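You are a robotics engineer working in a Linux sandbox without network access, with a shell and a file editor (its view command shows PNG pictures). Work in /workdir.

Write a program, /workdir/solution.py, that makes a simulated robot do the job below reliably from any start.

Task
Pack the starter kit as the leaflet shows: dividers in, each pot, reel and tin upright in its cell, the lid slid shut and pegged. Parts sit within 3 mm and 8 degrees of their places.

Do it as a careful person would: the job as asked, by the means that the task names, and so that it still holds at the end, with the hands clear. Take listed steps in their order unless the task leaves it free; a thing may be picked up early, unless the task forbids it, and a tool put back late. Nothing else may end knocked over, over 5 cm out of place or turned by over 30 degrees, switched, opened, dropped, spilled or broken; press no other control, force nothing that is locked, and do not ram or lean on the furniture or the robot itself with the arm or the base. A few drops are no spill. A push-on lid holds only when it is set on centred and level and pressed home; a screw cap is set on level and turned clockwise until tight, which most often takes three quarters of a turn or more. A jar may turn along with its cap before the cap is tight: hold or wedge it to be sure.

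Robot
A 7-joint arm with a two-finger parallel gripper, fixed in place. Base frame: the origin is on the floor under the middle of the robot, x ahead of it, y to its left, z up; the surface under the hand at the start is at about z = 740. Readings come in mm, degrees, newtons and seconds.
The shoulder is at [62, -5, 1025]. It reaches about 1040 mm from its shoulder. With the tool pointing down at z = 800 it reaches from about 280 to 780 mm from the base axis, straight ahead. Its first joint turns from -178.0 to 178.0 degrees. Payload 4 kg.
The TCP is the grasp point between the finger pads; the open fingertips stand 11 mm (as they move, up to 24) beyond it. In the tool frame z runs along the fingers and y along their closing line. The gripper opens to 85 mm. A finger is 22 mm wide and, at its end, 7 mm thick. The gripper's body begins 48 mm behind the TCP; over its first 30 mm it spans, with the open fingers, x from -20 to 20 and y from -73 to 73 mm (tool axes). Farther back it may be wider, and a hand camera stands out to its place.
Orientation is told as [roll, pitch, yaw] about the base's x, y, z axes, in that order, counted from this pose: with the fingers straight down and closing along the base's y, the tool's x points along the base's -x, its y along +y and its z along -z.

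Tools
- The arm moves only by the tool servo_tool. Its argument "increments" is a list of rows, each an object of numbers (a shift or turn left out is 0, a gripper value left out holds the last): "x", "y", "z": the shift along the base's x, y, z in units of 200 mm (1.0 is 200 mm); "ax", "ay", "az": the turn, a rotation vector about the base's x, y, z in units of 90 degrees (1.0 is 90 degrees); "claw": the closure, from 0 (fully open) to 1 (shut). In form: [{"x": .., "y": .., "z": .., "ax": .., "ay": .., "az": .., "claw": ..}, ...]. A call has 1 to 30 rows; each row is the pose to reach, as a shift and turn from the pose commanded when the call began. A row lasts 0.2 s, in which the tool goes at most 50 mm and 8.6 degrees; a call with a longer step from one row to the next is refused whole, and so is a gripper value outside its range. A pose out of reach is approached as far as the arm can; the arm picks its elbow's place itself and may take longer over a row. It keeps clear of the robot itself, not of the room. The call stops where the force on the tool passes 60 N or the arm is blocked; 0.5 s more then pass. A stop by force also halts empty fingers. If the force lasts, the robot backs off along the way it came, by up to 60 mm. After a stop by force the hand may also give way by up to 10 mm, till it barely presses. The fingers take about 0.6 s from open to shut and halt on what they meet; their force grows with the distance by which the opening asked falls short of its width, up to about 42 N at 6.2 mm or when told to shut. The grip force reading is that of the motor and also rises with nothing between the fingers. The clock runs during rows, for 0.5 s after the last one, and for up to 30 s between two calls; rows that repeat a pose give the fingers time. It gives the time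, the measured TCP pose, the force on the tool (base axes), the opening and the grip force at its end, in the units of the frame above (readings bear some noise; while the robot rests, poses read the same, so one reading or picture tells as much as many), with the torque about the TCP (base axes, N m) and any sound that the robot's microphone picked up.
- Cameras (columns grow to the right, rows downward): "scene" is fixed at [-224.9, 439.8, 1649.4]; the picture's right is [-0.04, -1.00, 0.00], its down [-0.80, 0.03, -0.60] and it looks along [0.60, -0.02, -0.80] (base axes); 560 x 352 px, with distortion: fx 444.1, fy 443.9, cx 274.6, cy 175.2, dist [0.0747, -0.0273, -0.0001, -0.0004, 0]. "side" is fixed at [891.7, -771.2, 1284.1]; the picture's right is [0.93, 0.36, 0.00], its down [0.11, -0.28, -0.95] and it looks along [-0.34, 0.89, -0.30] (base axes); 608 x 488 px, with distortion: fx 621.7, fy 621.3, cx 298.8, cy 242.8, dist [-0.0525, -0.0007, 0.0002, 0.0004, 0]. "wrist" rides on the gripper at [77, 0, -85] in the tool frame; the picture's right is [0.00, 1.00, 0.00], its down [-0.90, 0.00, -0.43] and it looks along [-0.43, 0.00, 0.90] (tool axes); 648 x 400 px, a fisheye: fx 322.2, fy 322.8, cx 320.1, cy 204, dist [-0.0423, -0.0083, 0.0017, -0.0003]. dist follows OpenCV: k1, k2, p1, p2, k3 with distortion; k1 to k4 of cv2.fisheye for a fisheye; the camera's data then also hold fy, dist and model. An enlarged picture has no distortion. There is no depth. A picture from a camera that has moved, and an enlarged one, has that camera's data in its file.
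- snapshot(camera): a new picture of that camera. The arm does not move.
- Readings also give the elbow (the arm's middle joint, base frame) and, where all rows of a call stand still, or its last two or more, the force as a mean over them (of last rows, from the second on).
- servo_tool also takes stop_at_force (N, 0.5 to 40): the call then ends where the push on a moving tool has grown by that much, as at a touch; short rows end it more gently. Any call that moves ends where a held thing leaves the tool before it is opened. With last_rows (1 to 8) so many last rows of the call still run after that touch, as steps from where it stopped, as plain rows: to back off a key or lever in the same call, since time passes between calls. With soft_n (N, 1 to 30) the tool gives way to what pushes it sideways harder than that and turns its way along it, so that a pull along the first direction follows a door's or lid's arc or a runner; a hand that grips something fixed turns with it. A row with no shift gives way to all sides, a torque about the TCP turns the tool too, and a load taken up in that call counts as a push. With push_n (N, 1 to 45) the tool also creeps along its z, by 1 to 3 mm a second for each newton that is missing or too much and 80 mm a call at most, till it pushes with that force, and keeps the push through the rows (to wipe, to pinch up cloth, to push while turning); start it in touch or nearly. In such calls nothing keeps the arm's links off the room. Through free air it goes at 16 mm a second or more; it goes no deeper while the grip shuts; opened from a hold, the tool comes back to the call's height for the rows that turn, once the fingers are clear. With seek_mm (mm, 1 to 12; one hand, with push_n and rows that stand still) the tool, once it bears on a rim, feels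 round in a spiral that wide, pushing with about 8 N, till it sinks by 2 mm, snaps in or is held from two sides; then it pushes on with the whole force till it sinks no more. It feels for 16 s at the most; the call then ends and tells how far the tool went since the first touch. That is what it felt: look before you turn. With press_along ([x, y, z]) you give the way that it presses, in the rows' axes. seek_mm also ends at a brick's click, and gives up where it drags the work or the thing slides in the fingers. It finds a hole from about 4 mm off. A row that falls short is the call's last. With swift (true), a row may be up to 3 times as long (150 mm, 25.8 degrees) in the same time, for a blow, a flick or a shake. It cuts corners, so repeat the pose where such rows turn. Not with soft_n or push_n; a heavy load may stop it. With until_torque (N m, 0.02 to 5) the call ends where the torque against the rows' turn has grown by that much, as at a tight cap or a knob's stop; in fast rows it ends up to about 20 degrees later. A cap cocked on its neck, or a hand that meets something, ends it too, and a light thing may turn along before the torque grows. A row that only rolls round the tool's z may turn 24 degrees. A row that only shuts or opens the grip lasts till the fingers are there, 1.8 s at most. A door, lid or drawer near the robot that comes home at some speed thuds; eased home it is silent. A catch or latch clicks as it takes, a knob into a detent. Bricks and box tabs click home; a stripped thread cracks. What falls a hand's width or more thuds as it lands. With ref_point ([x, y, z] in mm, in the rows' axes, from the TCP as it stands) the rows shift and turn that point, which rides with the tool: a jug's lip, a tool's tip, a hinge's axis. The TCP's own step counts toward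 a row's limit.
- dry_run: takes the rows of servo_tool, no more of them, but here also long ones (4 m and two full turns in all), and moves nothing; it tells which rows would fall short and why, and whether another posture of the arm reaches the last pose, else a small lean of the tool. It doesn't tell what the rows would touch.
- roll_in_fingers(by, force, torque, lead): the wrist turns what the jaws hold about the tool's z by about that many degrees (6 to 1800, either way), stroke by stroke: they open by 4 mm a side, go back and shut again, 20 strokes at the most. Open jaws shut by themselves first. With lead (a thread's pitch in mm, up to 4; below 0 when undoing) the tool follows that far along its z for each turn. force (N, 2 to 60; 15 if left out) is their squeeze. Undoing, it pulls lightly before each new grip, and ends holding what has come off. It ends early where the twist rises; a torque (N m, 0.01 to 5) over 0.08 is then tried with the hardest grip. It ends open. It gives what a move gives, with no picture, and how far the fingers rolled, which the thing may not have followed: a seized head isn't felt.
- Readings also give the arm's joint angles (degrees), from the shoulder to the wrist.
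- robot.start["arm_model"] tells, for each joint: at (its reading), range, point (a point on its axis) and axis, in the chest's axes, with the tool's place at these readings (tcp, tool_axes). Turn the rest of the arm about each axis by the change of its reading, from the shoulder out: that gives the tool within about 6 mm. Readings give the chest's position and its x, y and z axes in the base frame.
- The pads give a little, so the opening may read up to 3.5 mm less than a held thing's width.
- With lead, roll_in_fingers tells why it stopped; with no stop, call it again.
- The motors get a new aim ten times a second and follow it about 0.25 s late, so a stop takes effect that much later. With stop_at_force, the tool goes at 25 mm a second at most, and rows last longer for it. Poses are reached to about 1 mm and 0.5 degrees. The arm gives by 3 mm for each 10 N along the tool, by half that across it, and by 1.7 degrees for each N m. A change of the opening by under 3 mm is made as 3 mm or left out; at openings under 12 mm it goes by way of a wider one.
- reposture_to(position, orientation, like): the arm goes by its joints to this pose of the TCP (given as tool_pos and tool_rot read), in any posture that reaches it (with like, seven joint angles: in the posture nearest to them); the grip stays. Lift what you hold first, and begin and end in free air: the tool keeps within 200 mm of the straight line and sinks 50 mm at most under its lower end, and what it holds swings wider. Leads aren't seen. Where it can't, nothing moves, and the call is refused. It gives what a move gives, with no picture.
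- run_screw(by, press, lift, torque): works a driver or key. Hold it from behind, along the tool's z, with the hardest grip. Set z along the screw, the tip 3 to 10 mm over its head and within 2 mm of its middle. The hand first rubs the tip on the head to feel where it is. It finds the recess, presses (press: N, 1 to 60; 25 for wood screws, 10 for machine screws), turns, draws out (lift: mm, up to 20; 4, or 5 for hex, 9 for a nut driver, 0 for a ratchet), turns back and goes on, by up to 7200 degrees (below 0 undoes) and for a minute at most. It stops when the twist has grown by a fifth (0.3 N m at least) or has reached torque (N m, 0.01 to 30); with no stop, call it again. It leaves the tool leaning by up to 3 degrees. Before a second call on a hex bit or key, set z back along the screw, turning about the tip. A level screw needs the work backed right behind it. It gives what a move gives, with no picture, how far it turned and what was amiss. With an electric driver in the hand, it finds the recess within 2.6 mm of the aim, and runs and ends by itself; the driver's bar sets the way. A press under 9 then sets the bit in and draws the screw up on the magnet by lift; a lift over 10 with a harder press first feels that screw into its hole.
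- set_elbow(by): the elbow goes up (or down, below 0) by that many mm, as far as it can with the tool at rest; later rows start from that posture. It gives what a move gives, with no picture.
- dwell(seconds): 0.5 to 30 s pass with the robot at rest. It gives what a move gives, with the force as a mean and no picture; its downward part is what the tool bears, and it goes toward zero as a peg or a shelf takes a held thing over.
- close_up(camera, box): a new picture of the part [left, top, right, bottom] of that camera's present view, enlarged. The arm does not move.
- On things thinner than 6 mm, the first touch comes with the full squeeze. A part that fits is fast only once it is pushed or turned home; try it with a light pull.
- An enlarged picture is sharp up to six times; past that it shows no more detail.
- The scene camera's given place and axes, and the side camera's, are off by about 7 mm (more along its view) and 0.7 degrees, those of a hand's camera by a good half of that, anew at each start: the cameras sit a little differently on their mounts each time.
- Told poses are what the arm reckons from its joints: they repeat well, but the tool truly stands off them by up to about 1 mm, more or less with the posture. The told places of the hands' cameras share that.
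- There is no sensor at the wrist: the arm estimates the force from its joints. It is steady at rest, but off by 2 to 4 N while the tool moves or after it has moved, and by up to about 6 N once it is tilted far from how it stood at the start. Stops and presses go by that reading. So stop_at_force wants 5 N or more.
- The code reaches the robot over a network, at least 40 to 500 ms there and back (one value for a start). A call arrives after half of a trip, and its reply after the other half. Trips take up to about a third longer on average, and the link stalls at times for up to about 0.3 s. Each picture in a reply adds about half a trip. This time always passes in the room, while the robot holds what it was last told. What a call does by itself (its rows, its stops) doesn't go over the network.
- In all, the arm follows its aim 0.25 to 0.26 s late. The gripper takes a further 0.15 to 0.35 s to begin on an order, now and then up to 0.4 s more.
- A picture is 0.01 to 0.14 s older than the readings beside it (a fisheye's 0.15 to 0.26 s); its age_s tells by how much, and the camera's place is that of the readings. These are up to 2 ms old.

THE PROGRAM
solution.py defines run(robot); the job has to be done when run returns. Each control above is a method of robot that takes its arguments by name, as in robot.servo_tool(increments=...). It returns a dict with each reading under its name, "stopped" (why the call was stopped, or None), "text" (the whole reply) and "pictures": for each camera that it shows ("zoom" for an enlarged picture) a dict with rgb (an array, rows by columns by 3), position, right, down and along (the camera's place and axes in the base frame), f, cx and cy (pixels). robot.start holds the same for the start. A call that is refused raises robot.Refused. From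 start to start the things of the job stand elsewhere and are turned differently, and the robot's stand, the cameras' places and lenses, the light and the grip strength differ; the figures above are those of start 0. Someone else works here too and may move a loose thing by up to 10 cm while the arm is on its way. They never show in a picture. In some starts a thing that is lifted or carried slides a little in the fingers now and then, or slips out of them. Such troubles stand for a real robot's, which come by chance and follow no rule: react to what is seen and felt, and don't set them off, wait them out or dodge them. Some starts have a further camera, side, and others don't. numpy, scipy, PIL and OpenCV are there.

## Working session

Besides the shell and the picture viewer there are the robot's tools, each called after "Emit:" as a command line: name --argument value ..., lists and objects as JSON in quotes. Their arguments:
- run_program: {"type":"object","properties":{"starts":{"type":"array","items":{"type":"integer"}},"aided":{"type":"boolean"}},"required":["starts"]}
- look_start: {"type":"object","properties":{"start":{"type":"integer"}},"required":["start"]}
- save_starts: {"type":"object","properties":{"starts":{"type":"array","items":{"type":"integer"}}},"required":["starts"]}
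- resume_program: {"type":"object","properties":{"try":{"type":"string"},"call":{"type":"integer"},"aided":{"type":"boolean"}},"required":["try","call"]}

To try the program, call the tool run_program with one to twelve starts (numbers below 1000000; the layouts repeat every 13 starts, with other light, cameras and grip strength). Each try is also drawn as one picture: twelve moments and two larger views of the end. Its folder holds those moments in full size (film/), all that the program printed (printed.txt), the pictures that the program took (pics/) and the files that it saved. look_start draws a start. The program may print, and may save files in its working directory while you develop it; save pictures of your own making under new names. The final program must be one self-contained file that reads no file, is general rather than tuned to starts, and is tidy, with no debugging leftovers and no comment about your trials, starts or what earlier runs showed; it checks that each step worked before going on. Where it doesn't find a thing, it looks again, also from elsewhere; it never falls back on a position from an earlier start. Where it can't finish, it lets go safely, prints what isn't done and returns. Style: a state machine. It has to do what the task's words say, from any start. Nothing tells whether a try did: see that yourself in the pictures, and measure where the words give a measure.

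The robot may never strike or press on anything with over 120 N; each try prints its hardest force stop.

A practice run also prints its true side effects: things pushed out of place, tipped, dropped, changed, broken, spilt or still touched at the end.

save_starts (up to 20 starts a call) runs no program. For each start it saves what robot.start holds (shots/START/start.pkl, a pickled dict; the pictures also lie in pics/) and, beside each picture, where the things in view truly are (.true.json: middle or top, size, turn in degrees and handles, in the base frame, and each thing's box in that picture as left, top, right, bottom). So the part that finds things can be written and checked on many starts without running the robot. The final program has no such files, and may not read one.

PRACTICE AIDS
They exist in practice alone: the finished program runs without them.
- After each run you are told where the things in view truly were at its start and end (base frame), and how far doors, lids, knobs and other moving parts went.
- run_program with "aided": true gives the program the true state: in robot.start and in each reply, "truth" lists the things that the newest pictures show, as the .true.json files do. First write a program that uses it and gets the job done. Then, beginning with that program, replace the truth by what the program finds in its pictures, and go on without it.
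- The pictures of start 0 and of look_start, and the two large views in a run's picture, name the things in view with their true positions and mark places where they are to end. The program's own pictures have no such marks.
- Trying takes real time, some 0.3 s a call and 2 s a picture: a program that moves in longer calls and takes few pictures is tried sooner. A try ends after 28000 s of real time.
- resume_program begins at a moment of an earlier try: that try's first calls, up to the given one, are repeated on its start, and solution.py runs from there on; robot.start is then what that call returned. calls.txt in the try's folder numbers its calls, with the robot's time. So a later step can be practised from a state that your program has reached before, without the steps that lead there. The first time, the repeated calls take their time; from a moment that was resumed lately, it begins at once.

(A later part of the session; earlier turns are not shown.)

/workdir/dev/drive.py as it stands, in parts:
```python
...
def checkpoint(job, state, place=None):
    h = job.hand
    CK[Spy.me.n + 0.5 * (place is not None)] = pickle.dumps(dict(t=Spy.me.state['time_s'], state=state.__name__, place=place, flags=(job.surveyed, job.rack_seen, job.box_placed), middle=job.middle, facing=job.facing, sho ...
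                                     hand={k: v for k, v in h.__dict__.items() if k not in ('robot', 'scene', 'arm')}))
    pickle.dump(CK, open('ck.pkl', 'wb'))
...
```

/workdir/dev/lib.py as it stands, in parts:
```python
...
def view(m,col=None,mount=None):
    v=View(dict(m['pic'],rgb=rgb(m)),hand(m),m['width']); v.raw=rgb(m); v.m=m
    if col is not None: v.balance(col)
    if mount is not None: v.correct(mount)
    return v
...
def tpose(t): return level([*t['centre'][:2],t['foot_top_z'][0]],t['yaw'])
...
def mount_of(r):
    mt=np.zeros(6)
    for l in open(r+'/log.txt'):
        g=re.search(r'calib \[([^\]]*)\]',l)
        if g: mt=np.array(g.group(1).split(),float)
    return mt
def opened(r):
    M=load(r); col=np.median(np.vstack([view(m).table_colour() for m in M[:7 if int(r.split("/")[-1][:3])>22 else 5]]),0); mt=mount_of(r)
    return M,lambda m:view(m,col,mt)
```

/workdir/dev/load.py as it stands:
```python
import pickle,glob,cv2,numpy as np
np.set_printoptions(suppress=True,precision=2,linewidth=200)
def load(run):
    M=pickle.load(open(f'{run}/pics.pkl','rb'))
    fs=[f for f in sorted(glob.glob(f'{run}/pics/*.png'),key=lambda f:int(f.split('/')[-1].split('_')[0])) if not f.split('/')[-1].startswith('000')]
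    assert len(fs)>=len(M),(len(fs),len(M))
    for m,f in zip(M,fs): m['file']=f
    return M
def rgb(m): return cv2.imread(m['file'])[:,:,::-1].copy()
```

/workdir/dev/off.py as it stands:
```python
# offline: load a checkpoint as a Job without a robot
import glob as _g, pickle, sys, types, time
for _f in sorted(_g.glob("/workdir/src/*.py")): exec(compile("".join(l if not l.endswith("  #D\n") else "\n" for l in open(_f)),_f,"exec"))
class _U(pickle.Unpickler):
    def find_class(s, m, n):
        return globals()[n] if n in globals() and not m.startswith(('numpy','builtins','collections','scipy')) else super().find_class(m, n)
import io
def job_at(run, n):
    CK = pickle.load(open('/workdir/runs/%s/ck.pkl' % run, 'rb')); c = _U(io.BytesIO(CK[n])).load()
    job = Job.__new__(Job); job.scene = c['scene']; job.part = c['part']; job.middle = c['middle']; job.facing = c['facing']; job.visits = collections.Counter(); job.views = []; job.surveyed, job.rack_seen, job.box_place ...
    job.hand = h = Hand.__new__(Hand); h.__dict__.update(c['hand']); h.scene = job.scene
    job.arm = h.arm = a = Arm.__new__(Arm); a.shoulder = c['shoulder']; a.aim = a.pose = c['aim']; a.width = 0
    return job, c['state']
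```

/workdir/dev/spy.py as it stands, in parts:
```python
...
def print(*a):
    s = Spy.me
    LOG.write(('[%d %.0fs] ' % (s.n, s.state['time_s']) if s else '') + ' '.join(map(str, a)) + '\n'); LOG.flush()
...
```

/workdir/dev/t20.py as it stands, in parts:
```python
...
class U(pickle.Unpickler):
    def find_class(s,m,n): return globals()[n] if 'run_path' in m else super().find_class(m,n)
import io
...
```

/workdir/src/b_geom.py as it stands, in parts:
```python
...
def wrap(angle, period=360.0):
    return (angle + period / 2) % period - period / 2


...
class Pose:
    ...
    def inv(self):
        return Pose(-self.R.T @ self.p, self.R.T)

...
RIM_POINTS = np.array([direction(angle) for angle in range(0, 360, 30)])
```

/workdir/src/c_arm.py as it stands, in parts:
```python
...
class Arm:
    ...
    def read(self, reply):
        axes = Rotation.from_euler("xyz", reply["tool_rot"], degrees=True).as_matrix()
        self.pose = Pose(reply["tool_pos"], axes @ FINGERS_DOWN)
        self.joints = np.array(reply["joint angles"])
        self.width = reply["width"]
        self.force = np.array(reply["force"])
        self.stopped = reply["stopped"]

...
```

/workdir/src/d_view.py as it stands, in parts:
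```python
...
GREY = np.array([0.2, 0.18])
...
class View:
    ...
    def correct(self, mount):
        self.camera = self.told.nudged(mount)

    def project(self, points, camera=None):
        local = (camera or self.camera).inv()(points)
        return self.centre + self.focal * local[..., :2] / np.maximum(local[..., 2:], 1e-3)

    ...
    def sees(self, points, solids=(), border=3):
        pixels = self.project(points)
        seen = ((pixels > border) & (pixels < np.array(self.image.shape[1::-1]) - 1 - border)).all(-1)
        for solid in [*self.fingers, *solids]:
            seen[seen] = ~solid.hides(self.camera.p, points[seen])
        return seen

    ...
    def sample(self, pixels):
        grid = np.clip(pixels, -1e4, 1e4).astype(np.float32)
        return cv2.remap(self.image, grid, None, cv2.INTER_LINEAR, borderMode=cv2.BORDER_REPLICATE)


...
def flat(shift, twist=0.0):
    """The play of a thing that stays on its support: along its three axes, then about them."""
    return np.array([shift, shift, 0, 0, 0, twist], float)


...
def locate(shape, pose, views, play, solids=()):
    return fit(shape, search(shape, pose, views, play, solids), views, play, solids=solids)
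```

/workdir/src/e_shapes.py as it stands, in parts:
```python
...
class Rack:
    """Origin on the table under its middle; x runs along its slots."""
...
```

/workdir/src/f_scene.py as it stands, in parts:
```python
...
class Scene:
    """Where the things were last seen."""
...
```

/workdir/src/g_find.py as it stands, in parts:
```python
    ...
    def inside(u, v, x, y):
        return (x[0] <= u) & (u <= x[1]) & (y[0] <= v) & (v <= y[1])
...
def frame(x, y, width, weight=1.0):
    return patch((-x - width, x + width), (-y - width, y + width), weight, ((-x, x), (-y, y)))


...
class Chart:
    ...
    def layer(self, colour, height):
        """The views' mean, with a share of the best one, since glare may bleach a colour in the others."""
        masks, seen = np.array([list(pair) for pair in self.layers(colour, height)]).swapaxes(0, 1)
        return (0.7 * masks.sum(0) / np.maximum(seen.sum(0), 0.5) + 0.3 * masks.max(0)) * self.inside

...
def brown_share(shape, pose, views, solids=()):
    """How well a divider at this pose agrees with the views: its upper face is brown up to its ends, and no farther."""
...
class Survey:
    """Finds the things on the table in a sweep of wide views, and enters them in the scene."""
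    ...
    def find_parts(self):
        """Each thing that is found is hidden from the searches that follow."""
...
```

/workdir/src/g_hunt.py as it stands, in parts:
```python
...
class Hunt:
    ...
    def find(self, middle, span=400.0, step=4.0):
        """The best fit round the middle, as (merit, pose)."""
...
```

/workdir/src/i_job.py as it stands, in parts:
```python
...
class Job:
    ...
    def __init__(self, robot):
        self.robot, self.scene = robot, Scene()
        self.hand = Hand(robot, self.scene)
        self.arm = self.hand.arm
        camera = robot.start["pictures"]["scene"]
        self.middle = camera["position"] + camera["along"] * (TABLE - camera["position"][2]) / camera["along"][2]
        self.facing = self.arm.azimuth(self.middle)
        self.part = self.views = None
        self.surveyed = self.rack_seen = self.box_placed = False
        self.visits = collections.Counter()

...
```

View /workdir/v/m.png

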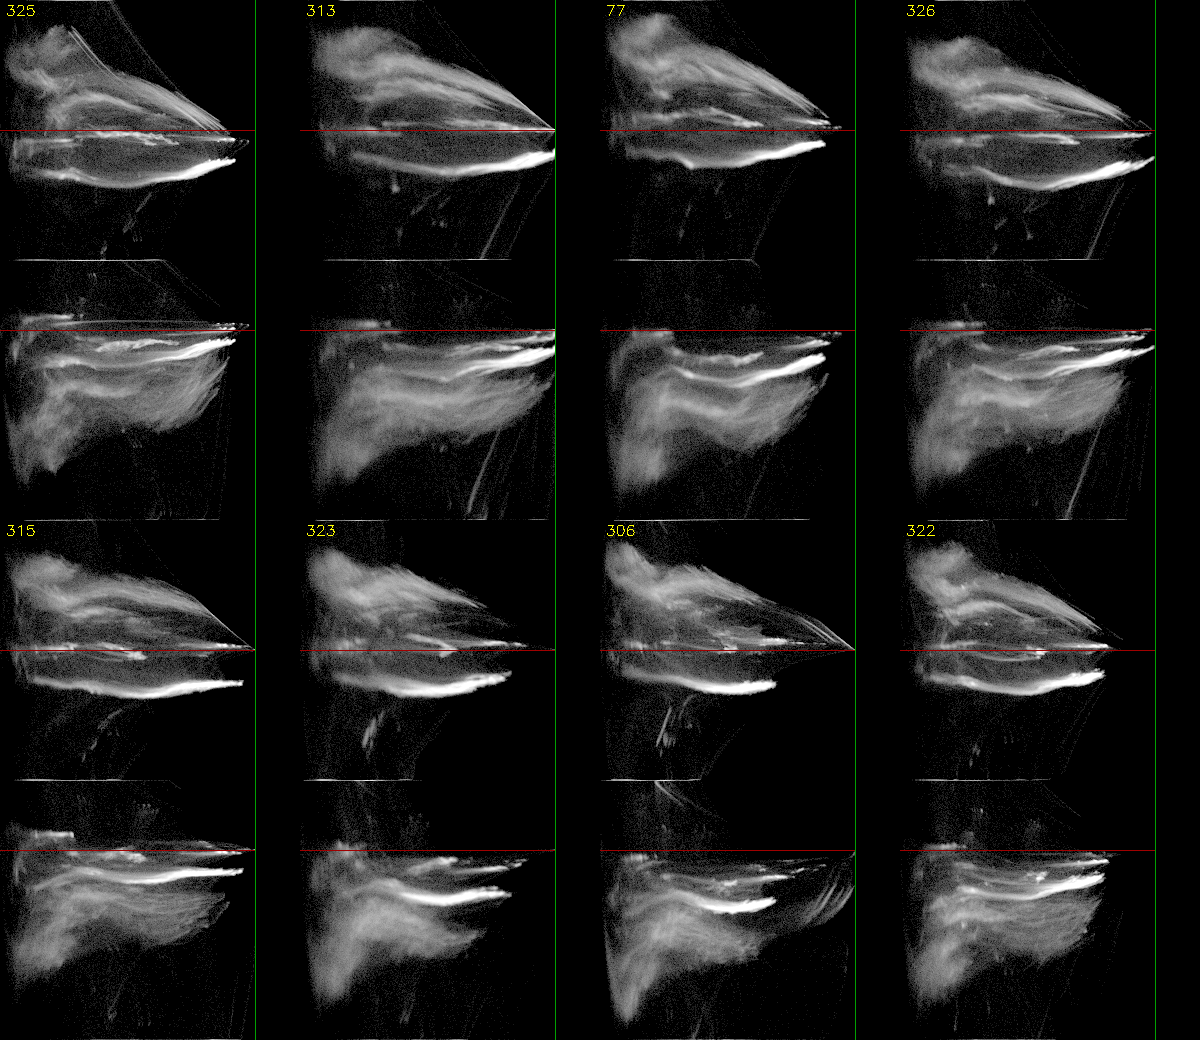

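```bash
cd /workdir && cat > dev/t41.py <<'EOF'
import os; os.environ['OMP_NUM_THREADS']='1'; os.environ['OPENBLAS_NUM_THREADS']='1'
exec(open('/workdir/dev/lib.py').read())
import sys, multiprocessing as mp
cv2.setNumThreads(0)
def expand(v,W): return v/np.maximum(1-(v/W)**4,0.25)**0.25
def expand(v,W):
    x=np.arange(1,257.); k=np.maximum(1-(x/W)**4,0.4); lut=np.exp(np.cumsum(np.r_[0,np.diff(np.log(x))/k[1:]]))-1
    return np.interp(v,np.arange(256),lut)
def one(r):
    try: M=load(r)
    except Exception: return
    M=M[:7]
    if len(M)<7 or M[0]['time_s']>40 or M[0]['pic']['f']>360: return
    V=[view(m) for m in M]; mt=mount_of(r)
    px=np.vstack([cv2.resize(v.image,(81,81),interpolation=cv2.INTER_AREA).reshape(-1,3) for v in V])
    g=px[(px[:,1]>1.08*px[:,0])&(px[:,1]>.95*px[:,2])&(px[:,1]>60)&(px[:,1]<250)]
    c=np.log(g[:,::2]/g[:,1:2]); g=g[np.linalg.norm(c-np.median(c,0),axis=1)<0.14]
    Ws=np.arange(200,400,4); sp=[]
    for W in Ws:
        e=np.log(expand(g,W)); c=e[:,::2]-e[:,1:2]; sp.append(np.abs(c-np.median(c,0)).clip(0,0.06).mean())
    W=Ws[np.argmin(sp)]; e=expand(g,W); col=np.median(e/e[:,1:2],0)
    top=np.percentile(np.concatenate([v.image[::2,::2].max(2).ravel() for v in V]),99.97)
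    out={'run':r[5:],'col':col,'W':W,'top':top,'sp':(min(sp),sp[-1])}
    for v in V: v.image=(expand(v.image,W)/col).astype(np.float32); v.correct(mt)
    def ch(name,pts):
        S=[]
        for v in V:
            T=[t for t in v.m['truth'] if name in t['name']]
            if not T: continue
            P=tpose(T[0])(pts); P=P[v.sees(P)]
            if len(P): S.append(v.sample(v.project(P)[None])[0])
        if not S: return np.full(3,np.nan)
        S=np.vstack(S); L=np.log(S+6*np.exp([GREY[0],0,GREY[1]])); return np.r_[np.median(L[:,::2]-L[:,1:2]-GREY,0),np.median(S[:,1])]
    out['rim']=ch('kit box',np.array([(x,y,63) for x in range(-100,90,10) for y in (-56.5,56.5)]))
    for n in ('red','yellow','green','purple','pink','blue','white'): out[n]=ch(n,40*Z+12*RIM_POINTS)
    out['div']=ch('short',np.array([(x,0,28) for x in range(-40,41,5)]))
    return out
R={}
for r in sorted(_g.glob('runs/0[2-9]*')):
    if int(r[5:8])>22: R.setdefault(r.split('start')[1],r)
with mp.Pool(2) as p: O=[o for o in p.map(one,list(R.values()),1) if o]
old={o['run']:o for o in pickle.load(open('/tmp/cols.pkl','rb'))}
f=lambda a:'%5.2f %5.2f'%tuple(a[:2])
for o in sorted(O,key=lambda o:old[o['run']]['rim'][0])[:35:1]:
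  if old[o['run']]['rim'][0]<0.2 or len(sys.argv)>1: print(o['run'][4:].ljust(9),'W%3d top %3d'%(o['W'],o['top']),'sp %.3f %.3f'%o['sp'],'| rim',f(o['rim']),'| div',f(o['div']),'| yel',f(o['yellow']),'| wh',f(o['white']))
print('W',sorted((int(o['W']),int(o['top'])) for o in O))
for n in ('rim','div','white','red','yellow','green','purple','pink','blue'):
    a,b=(np.array([o[n][:2] for o in X]) for X in (old.values(),O))
    print(n.ljust(7),'old',f(np.nanmedian(a,0)),'sd',f(np.nanstd(a,0)),'new',f(np.nanmedian(b,0)),'sd',f(np.nanstd(b,0)))
EOF
python dev/t41.py
```

```text
start325  W252 top 246 sp 0.017 0.024 | rim  0.23 -0.45 | div  0.34 -0.18 | yel  0.10 -1.02 | wh -0.05  0.04
start313  W292 top 255 sp 0.018 0.024 | rim  0.30 -0.45 | div  0.31 -0.13 | yel  0.12 -1.26 | wh  0.03  0.00
start77   W244 top 244 sp 0.013 0.025 | rim  0.37 -0.44 | div  0.30 -0.11 | yel  0.35 -1.49 | wh -0.00  0.05
start326  W288 top 255 sp 0.019 0.025 | rim  0.28 -0.47 | div  0.29 -0.15 | yel  0.19 -1.19 | wh  0.03 -0.03
start88   W292 top 255 sp 0.016 0.022 | rim  0.35 -0.45 | div  0.31 -0.09 | yel  0.34 -1.44 | wh  0.02  0.08
start322  W240 top 230 sp 0.015 0.022 | rim  0.34 -0.44 | div  0.32 -0.13 | yel  0.37 -1.56 | wh  0.03 -0.01
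start89   W256 top 250 sp 0.013 0.025 | rim  0.36 -0.48 | div  0.28 -0.08 | yel  0.35 -1.41 | wh  0.00  0.06
W [(208, 233), (232, 217), (236, 228), (240, 230), (240, 233), (244, 234), (244, 244), (248, 253), (248, 255), (252, 246), (252, 255), (256, 237), (256, 250), (256, 255), (260, 234), (260, 244), (260, 248), (264, 229), (264, 247), (264, 250), (264, 255), (264, 255), (268, 255), (276, 237), (280, 255), (284, 255), (288, 230), (288, 255), (288, 255), (292, 255), (292, 255), (296, 255), (300, 253), (304, 230), (308, 255)]
rim     old  0.26 -0.45 sd  0.06  0.03 new  0.37 -0.45 sd  0.05  0.02
div     old  0.24 -0.14 sd  0.02  0.03 new  0.28 -0.10 sd  0.03  0.03
white   old  0.01 -0.01 sd  0.03  0.02 new  0.04 -0.01 sd  0.04  0.03
red     old  1.23 -0.01 sd  0.11  0.02 new  1.34  0.03 sd  0.10  0.02
yellow  old  0.23 -1.47 sd  0.08  0.21 new  0.36 -1.49 sd  0.09  0.17
green   old -0.72 -0.83 sd  0.06  0.07 new -0.70 -0.81 sd  0.06  0.07
purple  old  0.40  0.87 sd  0.04  0.08 new  0.44  0.94 sd  0.04  0.06
pink    old  1.02  0.42 sd  0.09  0.02 new  1.17  0.48 sd  0.08  0.03
blue    old -0.44  0.78 sd  0.06  0.07 new -0.41  0.87 sd  0.05  0.05
```

```bash
cd /workdir && cp -r src /tmp/src_039 && grep -n "table_colour\|balance\|\"wood\"" src/* dev/lib.py dev/helpers.py dev/drive.py dev/off.py | cut -c1-170; cat dev/load.py; cat > dev/t42.py <<'EOF'
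# survey regression: python dev/t42.py [boost]
import os; os.environ['OMP_NUM_THREADS']='1'; os.environ['OPENBLAS_NUM_THREADS']='1'
exec(open('/workdir/dev/lib.py').read())
import sys, multiprocessing as mp
cv2.setNumThreads(0)
BOOST=float(sys.argv[1]) if len(sys.argv)>1 else 1
_rgb=rgb
def rgb(m):
    x=_rgb(m)
    if BOOST==1: return x
    W=262.; v=x/W; l=v/(1-np.minimum(v,.985)**4)**.25*BOOST
    return (W*.95*l/(1+l**4)**.25).clip(0,255).round().astype(np.uint8)
def one(r):
    try: M=load(r)
    except Exception: return
    if len(M)<14 or M[0]['time_s']>40 or M[0]['pic']['f']>360: return
    M,vw=opened(r); V=[vw(m) for m in M[:7]]
    c=next(iter(cks(r).values())); sc=Scene(); T={}
    for m in M[:7]:
        for t in m['truth']:
            if t['name'] not in T or 'short' in t['name']: T[t['name']+('%d'%t['centre'][0] if 'short' in t['name'] else '')]=t
    o={}; bad=[]
    try:
        s=Survey(sc,V,c['middle'],c['shoulder']); box=tpose(T['kit box'])
        o['wood']=s.chart.find(s.chart.layer("wood",60),[frame(110,50,10),frame(132,72,15,-0.7)],175,[box.yaw])[0][0]
        o['box']=np.linalg.norm(sc.box.p-box.p)+abs(wrap(sc.box.yaw-box.yaw)); o['area']=sc.table.inside.sum()*6.25e-6
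        s.find_parts()
    except Trouble as e: return r[9:],o,[str(e)]
    if o['box']>5: bad.append('box %.0f'%o['box'])
    lf=[t for m in M for t in m['truth'] if 'leaflet' in t['name']]
    if sc.leaflet is None: bad.append('no leaflet')
    elif lf:
        d=sc.leaflet.inv()(np.array(lf[0]['centre'],float))
        if abs(d[0])>35 or abs(d[1]-85)>35: bad.append('leaflet %s'%d[:2].round())
    for p in sc.pots+[sc.lid,sc.peg]:
        nm={'peg':'locking','lid':'sliding'}.get(p.name,p.name.split()[0]); ts=[t for t in T.values() if nm in t['name']]
        if p.pose is None: bad.append('no '+p.name)
        elif ts:
            d=np.linalg.norm((p.pose.p-ts[0]['centre'])[:2])+(abs(wrap(p.pose.yaw-ts[0]['yaw'])) if p is sc.lid else 0)
            if d>7: bad.append('%s %.0f'%(p.name,d))
    if sc.rack is None: bad.append('no rack')
    if sc.peg_block is None: bad.append('no block')
    k=next((k for k,m in enumerate(M[:30]) if k>12 and m['pic']['f']>360 and sc.rack is not None and np.linalg.norm(vw(m).project(sc.rack(20*Z))-[324,324])<160 and np.linalg.norm(m['pic']['position']-sc.rack.p)<275),None)
    if k:
        v=vw(M[k]); P,sh=locate(Rack,sc.rack,[v],flat(7,3)); slots=[P@s for s in Rack.slots]; o['brown']=9
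        for p in sc.dividers:
            ps=[locate(p.shape,s,[v],np.array([14,1.5,0,0,0,1.5]))[0] for s in slots]; b=[brown_share(p.shape,q,[v]) for q in ps]
            o['brown']=min(o['brown'],max(b)); slots.pop(np.argmax(b))
        if o['brown']<0.8: bad.append('brown %.2f'%o['brown'])
    return r[9:],o,bad
import io
class U(pickle.Unpickler):
    def find_class(s,m,n): return globals()[n] if 'run_path' in m else super().find_class(m,n)
def cks(r): return {0:U(io.BytesIO(next(iter(pickle.load(open(r+'/ck.pkl','rb')).values())))).load()}
R={}
for r in sorted(_g.glob('runs/0[2-9]*')):
    if int(r[5:8])>22 and os.path.exists(r+'/ck.pkl'): R.setdefault(r.split('start')[1],r)
if len(sys.argv)>2: R={k:R[k] for k in sys.argv[2:]}
with mp.Pool(2) as p: O=[o for o in p.map(one,list(R.values()),1) if o]
for r,o,bad in O:
    if bad: print(r,{k:round(float(v),2) for k,v in o.items()},bad)
for k in ('wood','box','area','brown'): print(k,np.percentile([o[k] for _,o,_ in O if k in o],[0,10,50,90,100]).round(2).tolist())
print(len(O),'starts,',sum(bool(b) for *_,b in O),'bad')
EOF
time python dev/t42.py; python dev/t42.py 1.5
```

```text
src/d_view.py:103:HUES = {"table": (-0.2, -0.18), "wood": (0.3, -0.43), "brass": (0.14, -0.7), "red": (1.0, 0.0),
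src/d_view.py:154:    def table_colour(self):
src/d_view.py:160:    def balance(self, table_colour):
src/d_view.py:161:        self.image /= table_colour.astype(np.float32)
src/g_find.py:184:        found = self.chart.find(self.chart.layer("wood", 60), template, 175, range(0, 180, 4), 2, 150)
src/h_hand.py:16:        self.table_colour = None
src/h_hand.py:24:        if self.table_colour is not None:
src/h_hand.py:25:            view.balance(self.table_colour)
src/i_job.py:95:        if hand.table_colour is None:
src/i_job.py:96:            hand.table_colour = np.median(np.vstack([view.table_colour() for view in views]), 0)
src/i_job.py:98:                view.balance(hand.table_colour)
dev/lib.py:8:    if col is not None: v.balance(col)
dev/lib.py:45:    M=load(r); S=[m for m in M if m['tag']=='survey']; col=np.median(np.vstack([view(m).table_colour() for m in S[:4]]),0)
dev/lib.py:64:    M=load(r); col=np.median(np.vstack([view(m).table_colour() for m in M[:7 if int(r.split("/")[-1][:3])>22 else 5]]),0); mt=mount_of(r)
import pickle,glob,cv2,numpy as np
np.set_printoptions(suppress=True,precision=2,linewidth=200)
def load(run):
    M=pickle.load(open(f'{run}/pics.pkl','rb'))
    fs=[f for f in sorted(glob.glob(f'{run}/pics/*.png'),key=lambda f:int(f.split('/')[-1].split('_')[0])) if not f.split('/')[-1].startswith('000')]
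    assert len(fs)>=len(M),(len(fs),len(M))
    for m,f in zip(M,fs): m['file']=f
    return M
def rgb(m): return cv2.imread(m['file'])[:,:,::-1].copy()
start313 {'wood': 0.61, 'box': 0.88, 'area': 0.75, 'brown': 0.9} ['yellow pot 16']
start325 {'wood': 0.37, 'box': 203.27, 'area': 0.96} ['box 203', 'leaflet [101. 601.]', 'yellow pot 544', 'clasp tin 284', 'white reel 243', 'peg 284']
wood [0.37, 0.72, 0.92, 0.95, 0.97]
box [0.61, 0.82, 1.12, 2.3, 203.27]
area [0.75, 0.78, 0.83, 0.92, 0.96]
brown [0.88, 0.9, 0.91, 0.93, 0.93]
35 starts, 2 bad
start77 {'wood': 0.37, 'box': 202.42, 'area': 0.99, 'brown': 0.62} ['box 202', 'leaflet [ -6. 614.]', 'yellow pot 427', 'brown 0.62']
start78 {'wood': 0.36, 'box': 203.33, 'area': 1.11, 'brown': 0.0} ['box 203', 'leaflet [-10. 708.]', 'yellow pot 543', 'brown 0.00']
start85 {'wood': 0.37, 'box': 0.78, 'area': 1.2, 'brown': 0.0} ['leaflet [312. 674.]', 'yellow pot 578', 'brown 0.00']
start87 {'wood': 0.34, 'box': 2.53, 'area': 1.23, 'brown': 0.0} ['leaflet [-44. 737.]', 'yellow pot 437', 'peg 517', 'brown 0.00']
start88 {'wood': 0.39, 'box': 2.32, 'area': 1.12, 'brown': 0.0} ['leaflet [ 51. 631.]', 'red pot 452', 'peg 586', 'brown 0.00']
start89 {'wood': 0.38, 'box': 0.8, 'area': 1.2} ['leaflet [-97. 726.]', 'no rack']
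start90 {'wood': 0.44, 'box': 2.48, 'area': 1.06, 'brown': 0.03} ['leaflet [ 15. 648.]', 'yellow pot 423', 'brown 0.03']
start74 {'wood': 0.39, 'box': 1.92, 'area': 1.12, 'brown': 0.0} ['yellow pot 449', 'brown 0.00']
start301 {'wood': 0.39, 'box': 1.55, 'area': 1.04} ['yellow pot 483']
start303 {'wood': 0.6, 'box': 1.35, 'area': 1.07, 'brown': 0.1} ['leaflet [-23. 669.]', 'brown 0.10']
start305 {'wood': 0.47, 'box': 1.7, 'area': 1.05, 'brown': 0.0} ['leaflet [-242.  641.]', 'yellow pot 365', 'brown 0.00']
start307 {'wood': 0.44, 'box': 191.89, 'area': 0.99} ['box 192', 'leaflet [-30. 646.]', 'yellow pot 438', 'no peg', 'no rack']
start308 {'wood': 0.16, 'box': 205.34, 'area': 1.2} ['box 205', 'leaflet [-33. 704.]', 'yellow pot 236', 'clasp tin 112', 'white reel 670', 'no rack']
start309 {'wood': 0.54, 'box': 0.94, 'area': 1.08, 'brown': 0.19} ['leaflet [ 54. 630.]', 'red pot 453', 'peg 357', 'brown 0.19']
start310 {'wood': 0.56, 'box': 0.99, 'area': 0.94, 'brown': 0.56} ['brown 0.56']
start311 {'wood': 0.45, 'box': 1.45, 'area': 0.97} ['leaflet [-85. 609.]', 'yellow pot 418']
start312 {'wood': 0.41, 'box': 1.07, 'area': 0.85, 'brown': 0.4} ['yellow pot 8', 'brown 0.40']
start313 {'wood': 0.32, 'box': 204.65, 'area': 1.02, 'brown': 0.0} ['box 205', 'leaflet [ 16. 710.]', 'yellow pot 428', 'peg 458', 'brown 0.00']
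start315 {'wood': 0.42, 'box': 2.19, 'area': 1.28, 'brown': 0.03} ['yellow pot 224', 'brown 0.03']
start316 {'wood': 0.35, 'box': 1.26, 'area': 1.19} ['leaflet [-45. 719.]', 'yellow pot 314', 'no rack']
start317 {'wood': 0.43, 'box': 0.69, 'area': 1.19, 'brown': 0.0} ['leaflet [ -5. 673.]', 'yellow pot 709', 'brown 0.00']
start318 {'wood': 0.64, 'box': 1.1, 'area': 0.9, 'brown': 0.34} ['brown 0.34']
start319 {'wood': 0.64, 'box': 0.92, 'area': 1.02, 'brown': 0.77} ['brown 0.77']
start320 {'wood': 0.28, 'box': 21.96, 'area': 1.06} ['box 22', 'leaflet [ 10. 627.]', 'yellow pot 335', 'peg 599', 'no rack']
start321 {'wood': 0.44, 'box': 1.04, 'area': 1.19, 'brown': 0.0} ['leaflet [-54. 699.]', 'brown 0.00']
start322 {'wood': 0.4, 'box': 1.02, 'area': 1.12, 'brown': 0.12} ['leaflet [ 36. 619.]', 'red pot 455', 'peg 372', 'brown 0.12']
start324 {'wood': 0.45, 'box': 1.5, 'area': 1.03, 'brown': 0.02} ['leaflet [  9. 631.]', 'yellow pot 421', 'brown 0.02']
start325 {'wood': 0.23, 'box': 208.08, 'area': 1.13} ['box 208', 'leaflet [ 38. 689.]', 'yellow pot 390', 'clasp tin 285', 'blue reel 451', 'white reel 538', 'no rack']
start326 {'wood': 0.21, 'box': 204.13, 'area': 1.14} ['box 204', 'leaflet [-41. 720.]', 'yellow pot 430', 'no rack']
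wood [0.16, 0.3, 0.43, 0.79, 0.92]
box [0.69, 0.82, 1.39, 203.81, 208.08]
area [0.78, 0.84, 1.06, 1.2, 1.28]
brown [0.0, 0.0, 0.11, 0.88, 0.89]
35 starts, 29 bad
real	4m42.117s
user	8m39.725s
sys	0m17.698s
```

```bash
cd /workdir && wc -l src/* && cat src/d_view*
```

```text
    13 src/a_head.py
    93 src/b_geom.py
   175 src/c_arm.py
   332 src/d_view.py
   250 src/e_shapes.py
   102 src/f_scene.py
   274 src/g_find.py
   250 src/g_hunt.py
   223 src/h_hand.py
   789 src/i_job.py
  2501 total


# ---------------------------------------------------------------- pictures

TABLE = 740.0
CAMERA = Pose((77, 0, -85), turn(-25.5 * Y) @ turn(90 * Z))


def overshoot(beyond):
    """Distance to a body (below 0 inside it), from the distances beyond its faces."""
    return np.linalg.norm(np.maximum(beyond, 0), axis=-1) + np.minimum(beyond.max(-1), 0)


class Solid:
    """A cuboid between two corners of a frame."""

    def __init__(self, low, high, pose=Pose()):
        self.low, self.high, self.pose = np.array(low, float), np.array(high, float), pose
        self.height = self.high[2] - self.low[2]

    def placed(self, pose):
        return Solid(self.low, self.high, pose @ self.pose)

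    def hides(self, eye, points, slack=0.3):
        """For each point: does the cuboid lie between it and the eye?"""
        into = self.pose.inv()
        eye, rays = into(eye), into(points) - into(eye)
        rays = np.where(np.abs(rays) < 1e-9, 1e-9, rays)
        a, b = (self.low + slack - eye) / rays, (self.high - slack - eye) / rays
        enter, leave = np.minimum(a, b).max(-1), np.maximum(a, b).min(-1)
        return (enter < leave) & (enter < 1) & (leave > 0)

    def distance(self, points):
        local = self.pose.inv()(points)
        return overshoot(np.maximum(self.low - local, local - self.high))

    def points(self, spacing=25.0):
        spans = [np.linspace(low, high, 2 + int((high - low) / spacing)) for low, high in zip(self.low, self.high)]
        return self.pose(list(itertools.product(*spans)))

    def lowest(self):
        return self.points()[:, 2].min()

    def skin(self):
        """Patches of the surface: rows of a point and a normal as long as the patch is large."""
        size, rows = self.high - self.low, []
        counts = np.ceil(size / 10).astype(int)
        for axis, side in itertools.product(range(3), (0, 1)):
            spans = [[side] if k == axis else (np.arange(counts[k]) + 0.5) / counts[k] for k in range(3)]
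            points = self.low + size * np.array(list(itertools.product(*spans)))
            normal = np.eye(3)[axis] * (2 * side - 1) * size.prod() / size[axis] / len(points)
            rows += [[*point, *normal] for point in points]
        return np.array(rows)


class Column:
    """A cylinder that stands on the origin of a frame."""

    def __init__(self, radius, height, pose=Pose()):
        self.radius, self.height, self.pose = radius, height, pose

    def placed(self, pose):
        return Column(self.radius, self.height, pose @ self.pose)

    def distance(self, points):
        local = self.pose.inv()(points)
        return overshoot(np.stack([np.hypot(local[..., 0], local[..., 1]) - self.radius,
                                   np.abs(local[..., 2] - self.height / 2) - self.height / 2], -1))

    def points(self, spacing=25.0):
        angles = np.linspace(0, 360, max(8, int(7 * self.radius / spacing)), endpoint=False)
        return self.pose([self.radius * direction(angle) + z * Z for angle in angles for z in (0, self.height)])

    def lowest(self):
        up = self.pose.R[2]
        return self.pose.p[2] + min(0, self.height * up[2]) - self.radius * np.hypot(*up[:2])

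    def hides(self, eye, points):
        """For each point: does the cylinder lie between it and the eye, as far as the nearest 100 mm show?"""
        way = points + np.multiply.outer(np.arange(4, 100, 6.0), unit(eye - points))
        return (self.distance(way) < -0.5).any(0)

    def skin(self):
        radius, height = self.radius, self.height
        rows = [[*self.pose(radius * out + share * height * Z), *out * np.pi * radius * height / 24]
                for out in RIM_POINTS for share in (0.12, 0.37, 0.63, 0.88)]
        rows += [[*self.pose(share * radius * out + end * height * Z), *Z * (2 * end - 1) * np.pi * radius ** 2 / 24]
                 for out in RIM_POINTS for share in (0.5, 0.87) for end in (0, 1)]
        return np.array(rows)


def finger_solids(opening):
    tip, half = tip_length(opening), opening / 2
    parts = [((-12.5, half - 1.5, tip - 39), (12.5, half + 9, tip + 1.5)),
             ((-9, half, tip - 39), (9, half + 15, tip - 3)),
             ((-10, half / 2 - 2, tip - 60), (10, half + 24, tip - 38)),
             ((-18, 0, -70), (18, max(half + 30, 60), tip - 58))]
    return [Solid(low, high, level((0, 0, 0), yaw)) for low, high in parts for yaw in (0, 180)]


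# Colours as the logarithms of red / green and blue / green, counted from grey.
GREY = np.array([0.2, 0.18])
HUES = {"table": (-0.2, -0.18), "wood": (0.3, -0.43), "brass": (0.14, -0.7), "red": (1.0, 0.0),
        "yellow": (0.22, -1.05), "green": (-0.58, -0.66), "purple": (0.3, 0.65), "pink": (0.8, 0.34),
        "blue": (-0.45, 0.65)}
BEADS = ("red", "yellow", "green", "purple", "pink")


def ramp(value, low, high):
    return np.clip((value - low) / (high - low), 0, 1)


def colour_masks(image):
    """For each named colour a picture of how much each pixel has it, from 0 to 255."""
    logs = np.log(cv2.GaussianBlur(image, (0, 0), 0.8) + 6 * np.exp([GREY[0], 0, GREY[1]], dtype=np.float32))
    chroma = (logs[..., ::2] - logs[..., 1:2] - GREY).astype(np.float32)
    masks = {}
    for name, hue in HUES.items():
        size = np.hypot(*hue)
        along, across = chroma @ hue / size, np.abs(chroma @ (hue[1], -hue[0])) / size
        low, spread = (0.25 if name == "table" else 0.45), (0.25 if name == "blue" else 0.07)
        hued = ramp(along / size, 2.1, 1.7) * ramp(across - spread * along, 0.12, 0.06)
        masks[name] = hued * ramp(along / size, low, low + 0.2)
        if name in BEADS:
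            masks["pale " + name] = hued * ramp(along / size, 0.17, 0.3)
    light = logs[..., 1] - np.median(logs[..., 1][masks["table"] >= masks["table"].max() - 0.1])
    tint = np.linalg.norm(chroma, axis=2)
    around = cv2.medianBlur((40 * light + 128).clip(0, 255).astype(np.uint8), 15) / 40 - 3.2
    masks["table"] *= ramp(light, -1.5, -1.2)
    masks["other"] = 1 - masks["table"]
    masks["grey"] = ramp(tint, 0.24, 0.16) * ramp(light, -1.7, -1.3) * (1 - masks["table"])
    masks["white"] = ramp(tint, 0.16, 0.09) * ramp(light, -0.8, -0.4)
    masks["dark"] = ramp(light, -0.5, -0.8) * (1 - masks["table"])
    red, blue = chroma[..., 0], chroma[..., 1]
    brown = (ramp(blue + 0.55 * red, -0.2, 0.05) * ramp(blue + 0.1 * red, 0.1, 0.04) * ramp(red, 0.06, 0.13)
             * ramp(red, 0.75, 0.6) * ramp(light, 0.1, -0.2)).astype(np.float32)
    brown -= cv2.morphologyEx(cv2.blur(brown, (9, 9)), cv2.MORPH_OPEN, np.ones((75, 75)))
    masks["brown"] = ramp(brown, 0.15, 0.4)
    masks["line"] = ramp(around - light, 0.08, 0.3) * ramp(around, -1.0, -0.6)
    return {name: np.rint(255 * mask).astype(np.uint8) for name, mask in masks.items()}


class View:
    """An enlarged picture of the hand camera. Its colours are scaled so that the table is grey."""

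    def __init__(self, picture, hand, opening):
        left, _, right = np.linalg.svd(np.c_[picture["right"], picture["down"], picture["along"]])
        self.told = self.camera = Pose(picture["position"], left @ right)
        self.focal, self.centre = picture["f"], np.array([picture["cx"], picture["cy"]])
        self.image = picture["rgb"].astype(np.float32)
        self.masks = None
        self.fingers = [solid.placed(hand) for solid in finger_solids(opening)]

    def table_colour(self):
        pixels = self.image.reshape(-1, 3)[::7]
        green = pixels[(pixels[:, 1] > 1.08 * pixels[:, 0]) & (pixels[:, 1] > 0.95 * pixels[:, 2])
                       & (pixels[:, 1] > 60) & (pixels[:, 1] < 250)]
        return green / green[:, 1:2]

    def balance(self, table_colour):
        self.image /= table_colour.astype(np.float32)

    def mask(self, colour):
        """How much each pixel has the colour, from 0 to 1."""
        self.masks = self.masks or colour_masks(self.image)
        return self.masks[colour] / np.float32(255)

    def correct(self, mount):
        self.camera = self.told.nudged(mount)

    def project(self, points, camera=None):
        local = (camera or self.camera).inv()(points)
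        return self.centre + self.focal * local[..., :2] / np.maximum(local[..., 2:], 1e-3)

    def rays(self, pixels):
        flat = (np.asarray(pixels, float) - self.centre) / self.focal
        return unit(np.concatenate([flat, np.ones_like(flat[..., :1])], -1) @ self.camera.R.T)

    def sees(self, points, solids=(), border=3):
        pixels = self.project(points)
        seen = ((pixels > border) & (pixels < np.array(self.image.shape[1::-1]) - 1 - border)).all(-1)
        for solid in [*self.fingers, *solids]:
            seen[seen] = ~solid.hides(self.camera.p, points[seen])
        return seen

    def cover(self, bodies, margin=0):
        """A picture that is 1 where these bodies show, and margin pixels round them."""
        mask = np.zeros(self.image.shape[:2], np.float32)
        for body in bodies:
            corners = self.project(body.points()).clip(-5000, 5000).round().astype(np.int32)
            cv2.fillConvexPoly(mask, cv2.convexHull(corners), 1)
        return cv2.dilate(mask, np.ones((2 * margin + 1,) * 2))

    def sample(self, pixels):
        grid = np.clip(pixels, -1e4, 1e4).astype(np.float32)
        return cv2.remap(self.image, grid, None, cv2.INTER_LINEAR, borderMode=cv2.BORDER_REPLICATE)


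# What changes from the inner side of an edge to its outer side, as weights of red, green and blue.
ANY = (0.0, 0.0, 0.0)
DARKER = (-0.33, -0.33, -0.33)
LIGHTER = (0.33, 0.33, 0.33)
GREENER = (-1.0, 1.0, 0.0)
BLUER = (-0.7, 0.0, 0.7)


def edge(a, b, outward, change, spacing=4.0):
    """Sample points of a straight edge: rows of place, direction, outward direction and change."""
    a, b = np.array(a, float), np.array(b, float)
    count = max(3, int(np.linalg.norm(b - a) / spacing))
    places = a + np.outer((np.arange(count) + 0.5) / count, b - a)
    return np.c_[places, np.tile([*unit(b - a), *outward, *change], (count, 1))]


def ring(centre, radius, change, count=36):
    out = np.array([direction(angle) for angle in np.arange(count) * 360 / count])
    return np.c_[centre + radius * out, np.cross(Z, out), out, np.tile(change, (count, 1))]


class Sighting:
    """The contrast across the visible edges of a shape in one view, around where they are expected."""

    def __init__(self, view, shape, pose, reach, solids=()):
        rows = shape.edges(pose.inv()(view.camera.p))
        solids = [*solids, *(solid.placed(pose) for solid in shape.solids)]
        rows = rows[view.sees(pose(rows[:, :3]), solids)]
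        self.view, self.places, self.rows = view, rows[:, :3], rows
        if not len(rows):
            return
        self.pixels = view.project(pose(self.places))
        along = unit(view.project(pose(self.places + 0.1 * rows[:, 3:6])) - self.pixels)
        outward = view.project(pose(self.places + 0.1 * rows[:, 6:9])) - self.pixels
        self.normals = along[:, ::-1] * [-1, 1]
        self.normals *= np.where((self.normals * outward).sum(1) < 0, -1, 1)[:, None]
        self.scale = view.focal / np.median(view.camera.inv()(pose(self.places))[:, 2])
        blur = float(np.clip(0.18 * self.scale, 0.8, 2.0))
        self.offsets = np.arange(-1, 1.001, 1 / np.ceil(2 * (reach * self.scale + 3 * blur)))
        self.offsets *= len(self.offsets) // 2 / 2
        across = self.pixels[:, None] + self.offsets[:, None] * self.normals[:, None]
        colours = np.mean([view.sample(across + k * blur * along[:, None]) for k in range(-2, 3)], 0)
        slope = gaussian_filter1d(colours, 2 * blur, axis=1, order=1, mode="nearest") * 7 * blur
        slope /= gaussian_filter1d(colours.mean(2), 10 * blur, axis=1, mode="nearest")[..., None] + 15
        grey = slope.mean(2, keepdims=True)
        plain = np.linalg.norm(0.3 * grey + (slope - grey), axis=2)
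        change = rows[:, None, 9:]
        self.contrast = np.where(change.any(2), (slope * change).sum(2), plain)

    def shifts(self, pose, camera=None):
        """How far the samples move across their edges, in pixels, with the shape at this pose."""
        return ((self.view.project(pose(self.places), camera) - self.pixels) * self.normals).sum(1)

    def match(self, spread):
        """Per sample: the best edge's offset in pixels, and a weight from 0 (none found) to 1."""
        c = self.contrast
        peaks = np.where((c[:, 1:-1] > c[:, :-2]) & (c[:, 1:-1] >= c[:, 2:]), c[:, 1:-1], 0).clip(0)
        near = np.exp(-0.5 * (self.offsets[1:-1] / (spread * self.scale + 0.5)) ** 2)
        best = (peaks * near).argmax(1) + 1
        index = np.arange(len(c))
        before, top, after = (c[index, best + k] for k in (-1, 0, 1))
        fine = 0.25 * (before - after) / np.minimum(before - 2 * top + after, -1e-9)
        weight = np.clip((peaks[index, best - 1] - 0.025) / 0.075, 0, 1)
        return self.offsets[best] + fine.clip(-0.5, 0.5), weight


MOUNT_PLAY = np.array([2.0, 2.0, 2.0, 0.25, 0.25, 0.25])


def flat(shift, twist=0.0):
    """The play of a thing that stays on its support: along its three axes, then about them."""
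    return np.array([shift, shift, 0, 0, 0, twist], float)


def search(shape, pose, views, play, solids=()):
    """The pose within the play at which the shape's edges meet the most contrast."""
    free = np.flatnonzero(play)
    count = (41, 31, 21, 11, 7, 5)[len(free) - 1]
    grid = np.array(list(itertools.product(np.linspace(-1, 1, count), repeat=len(free))))
    score = -0.01 * (grid ** 2).sum(1)
    for view in views:
        s = Sighting(view, shape, pose, 1.5 * play[:3].max() + 1.5 * play[3:].max(), solids)
        if len(s.places) > 3:
            slopes = np.array([s.shifts(pose.nudged(0.01 * play * np.eye(6)[axis])) for axis in free]) / 0.01
            blur = 1 + 2 * int(2 * np.abs(slopes).max(0).mean() / count)
            contrast = maximum_filter(s.contrast.clip(0, 0.1) + 0.1 * s.contrast.clip(0, 0.5), (1, blur))
            index = np.rint(2 * (grid @ slopes - s.offsets[0])).astype(int).clip(0, len(s.offsets) - 1)
            score += contrast[np.arange(len(contrast)), index].sum(1)
    six = np.zeros(6)
    six[free] = grid[score.argmax()] * play[free]
    return pose.nudged(six)


def fit(shape, start, views, play, reach=1.5, solids=(), mount=None):
    """Moves the shape within its play till its edges lie on those in the views.

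    Returns the pose and the share of its edges that were found. A mount that is given is fitted too.
    """
    play = np.r_[play, MOUNT_PLAY * (mount is not None)]
    free = np.flatnonzero(play)
    stiffness = 1 / play[free] ** 2
    state = np.r_[np.zeros(6), np.zeros(6) if mount is None else mount]
    for spread in [reach / 2 ** k for k in range(6) if reach / 2 ** k > 0.6] + [0.6, 0.4]:
        for view in views if mount is not None else ():
            view.correct(state[6:])
        sightings = [Sighting(view, shape, start.nudged(state), 2 * spread, solids) for view in views]
        sightings = [s for s in sightings if len(s.places) > 3]
        if not sightings:
            return start, 0.0
        offsets, weights = np.hstack([s.match(spread) for s in sightings])
        scales = np.concatenate([np.full(len(s.places), s.scale) for s in sightings])

        def misses(x):
            """In mm, across the edges."""
            shifts = [s.shifts(start.nudged(x), None if mount is None else s.view.told.nudged(x[6:]))
                      for s in sightings]
            return (np.concatenate(shifts) - offsets) / scales

        if len(free):
            miss, step = misses(state), np.zeros(len(free))
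            slopes = np.array([misses(state + 0.01 * np.eye(12)[axis]) - miss for axis in free]).T / 0.01
            for width in spread * np.array([2, 1, 0.7, 0.5, 0.35, 0.35]):
                weighted = slopes.T * weights / (1 + ((miss + slopes @ step) / width) ** 2) ** 2
                step = -np.linalg.solve(weighted @ slopes + np.diag(stiffness),
                                        weighted @ miss + stiffness * state[free])
            state[free] += step
    if mount is not None:
        mount[:] = state[6:]
    found = weights * (np.abs(misses(state)) < 0.3 + 0.7 / scales)
    return start.nudged(state), float(found.sum() / max(len(found), 24))


def locate(shape, pose, views, play, solids=()):
    return fit(shape, search(shape, pose, views, play, solids), views, play, solids=solids)
```

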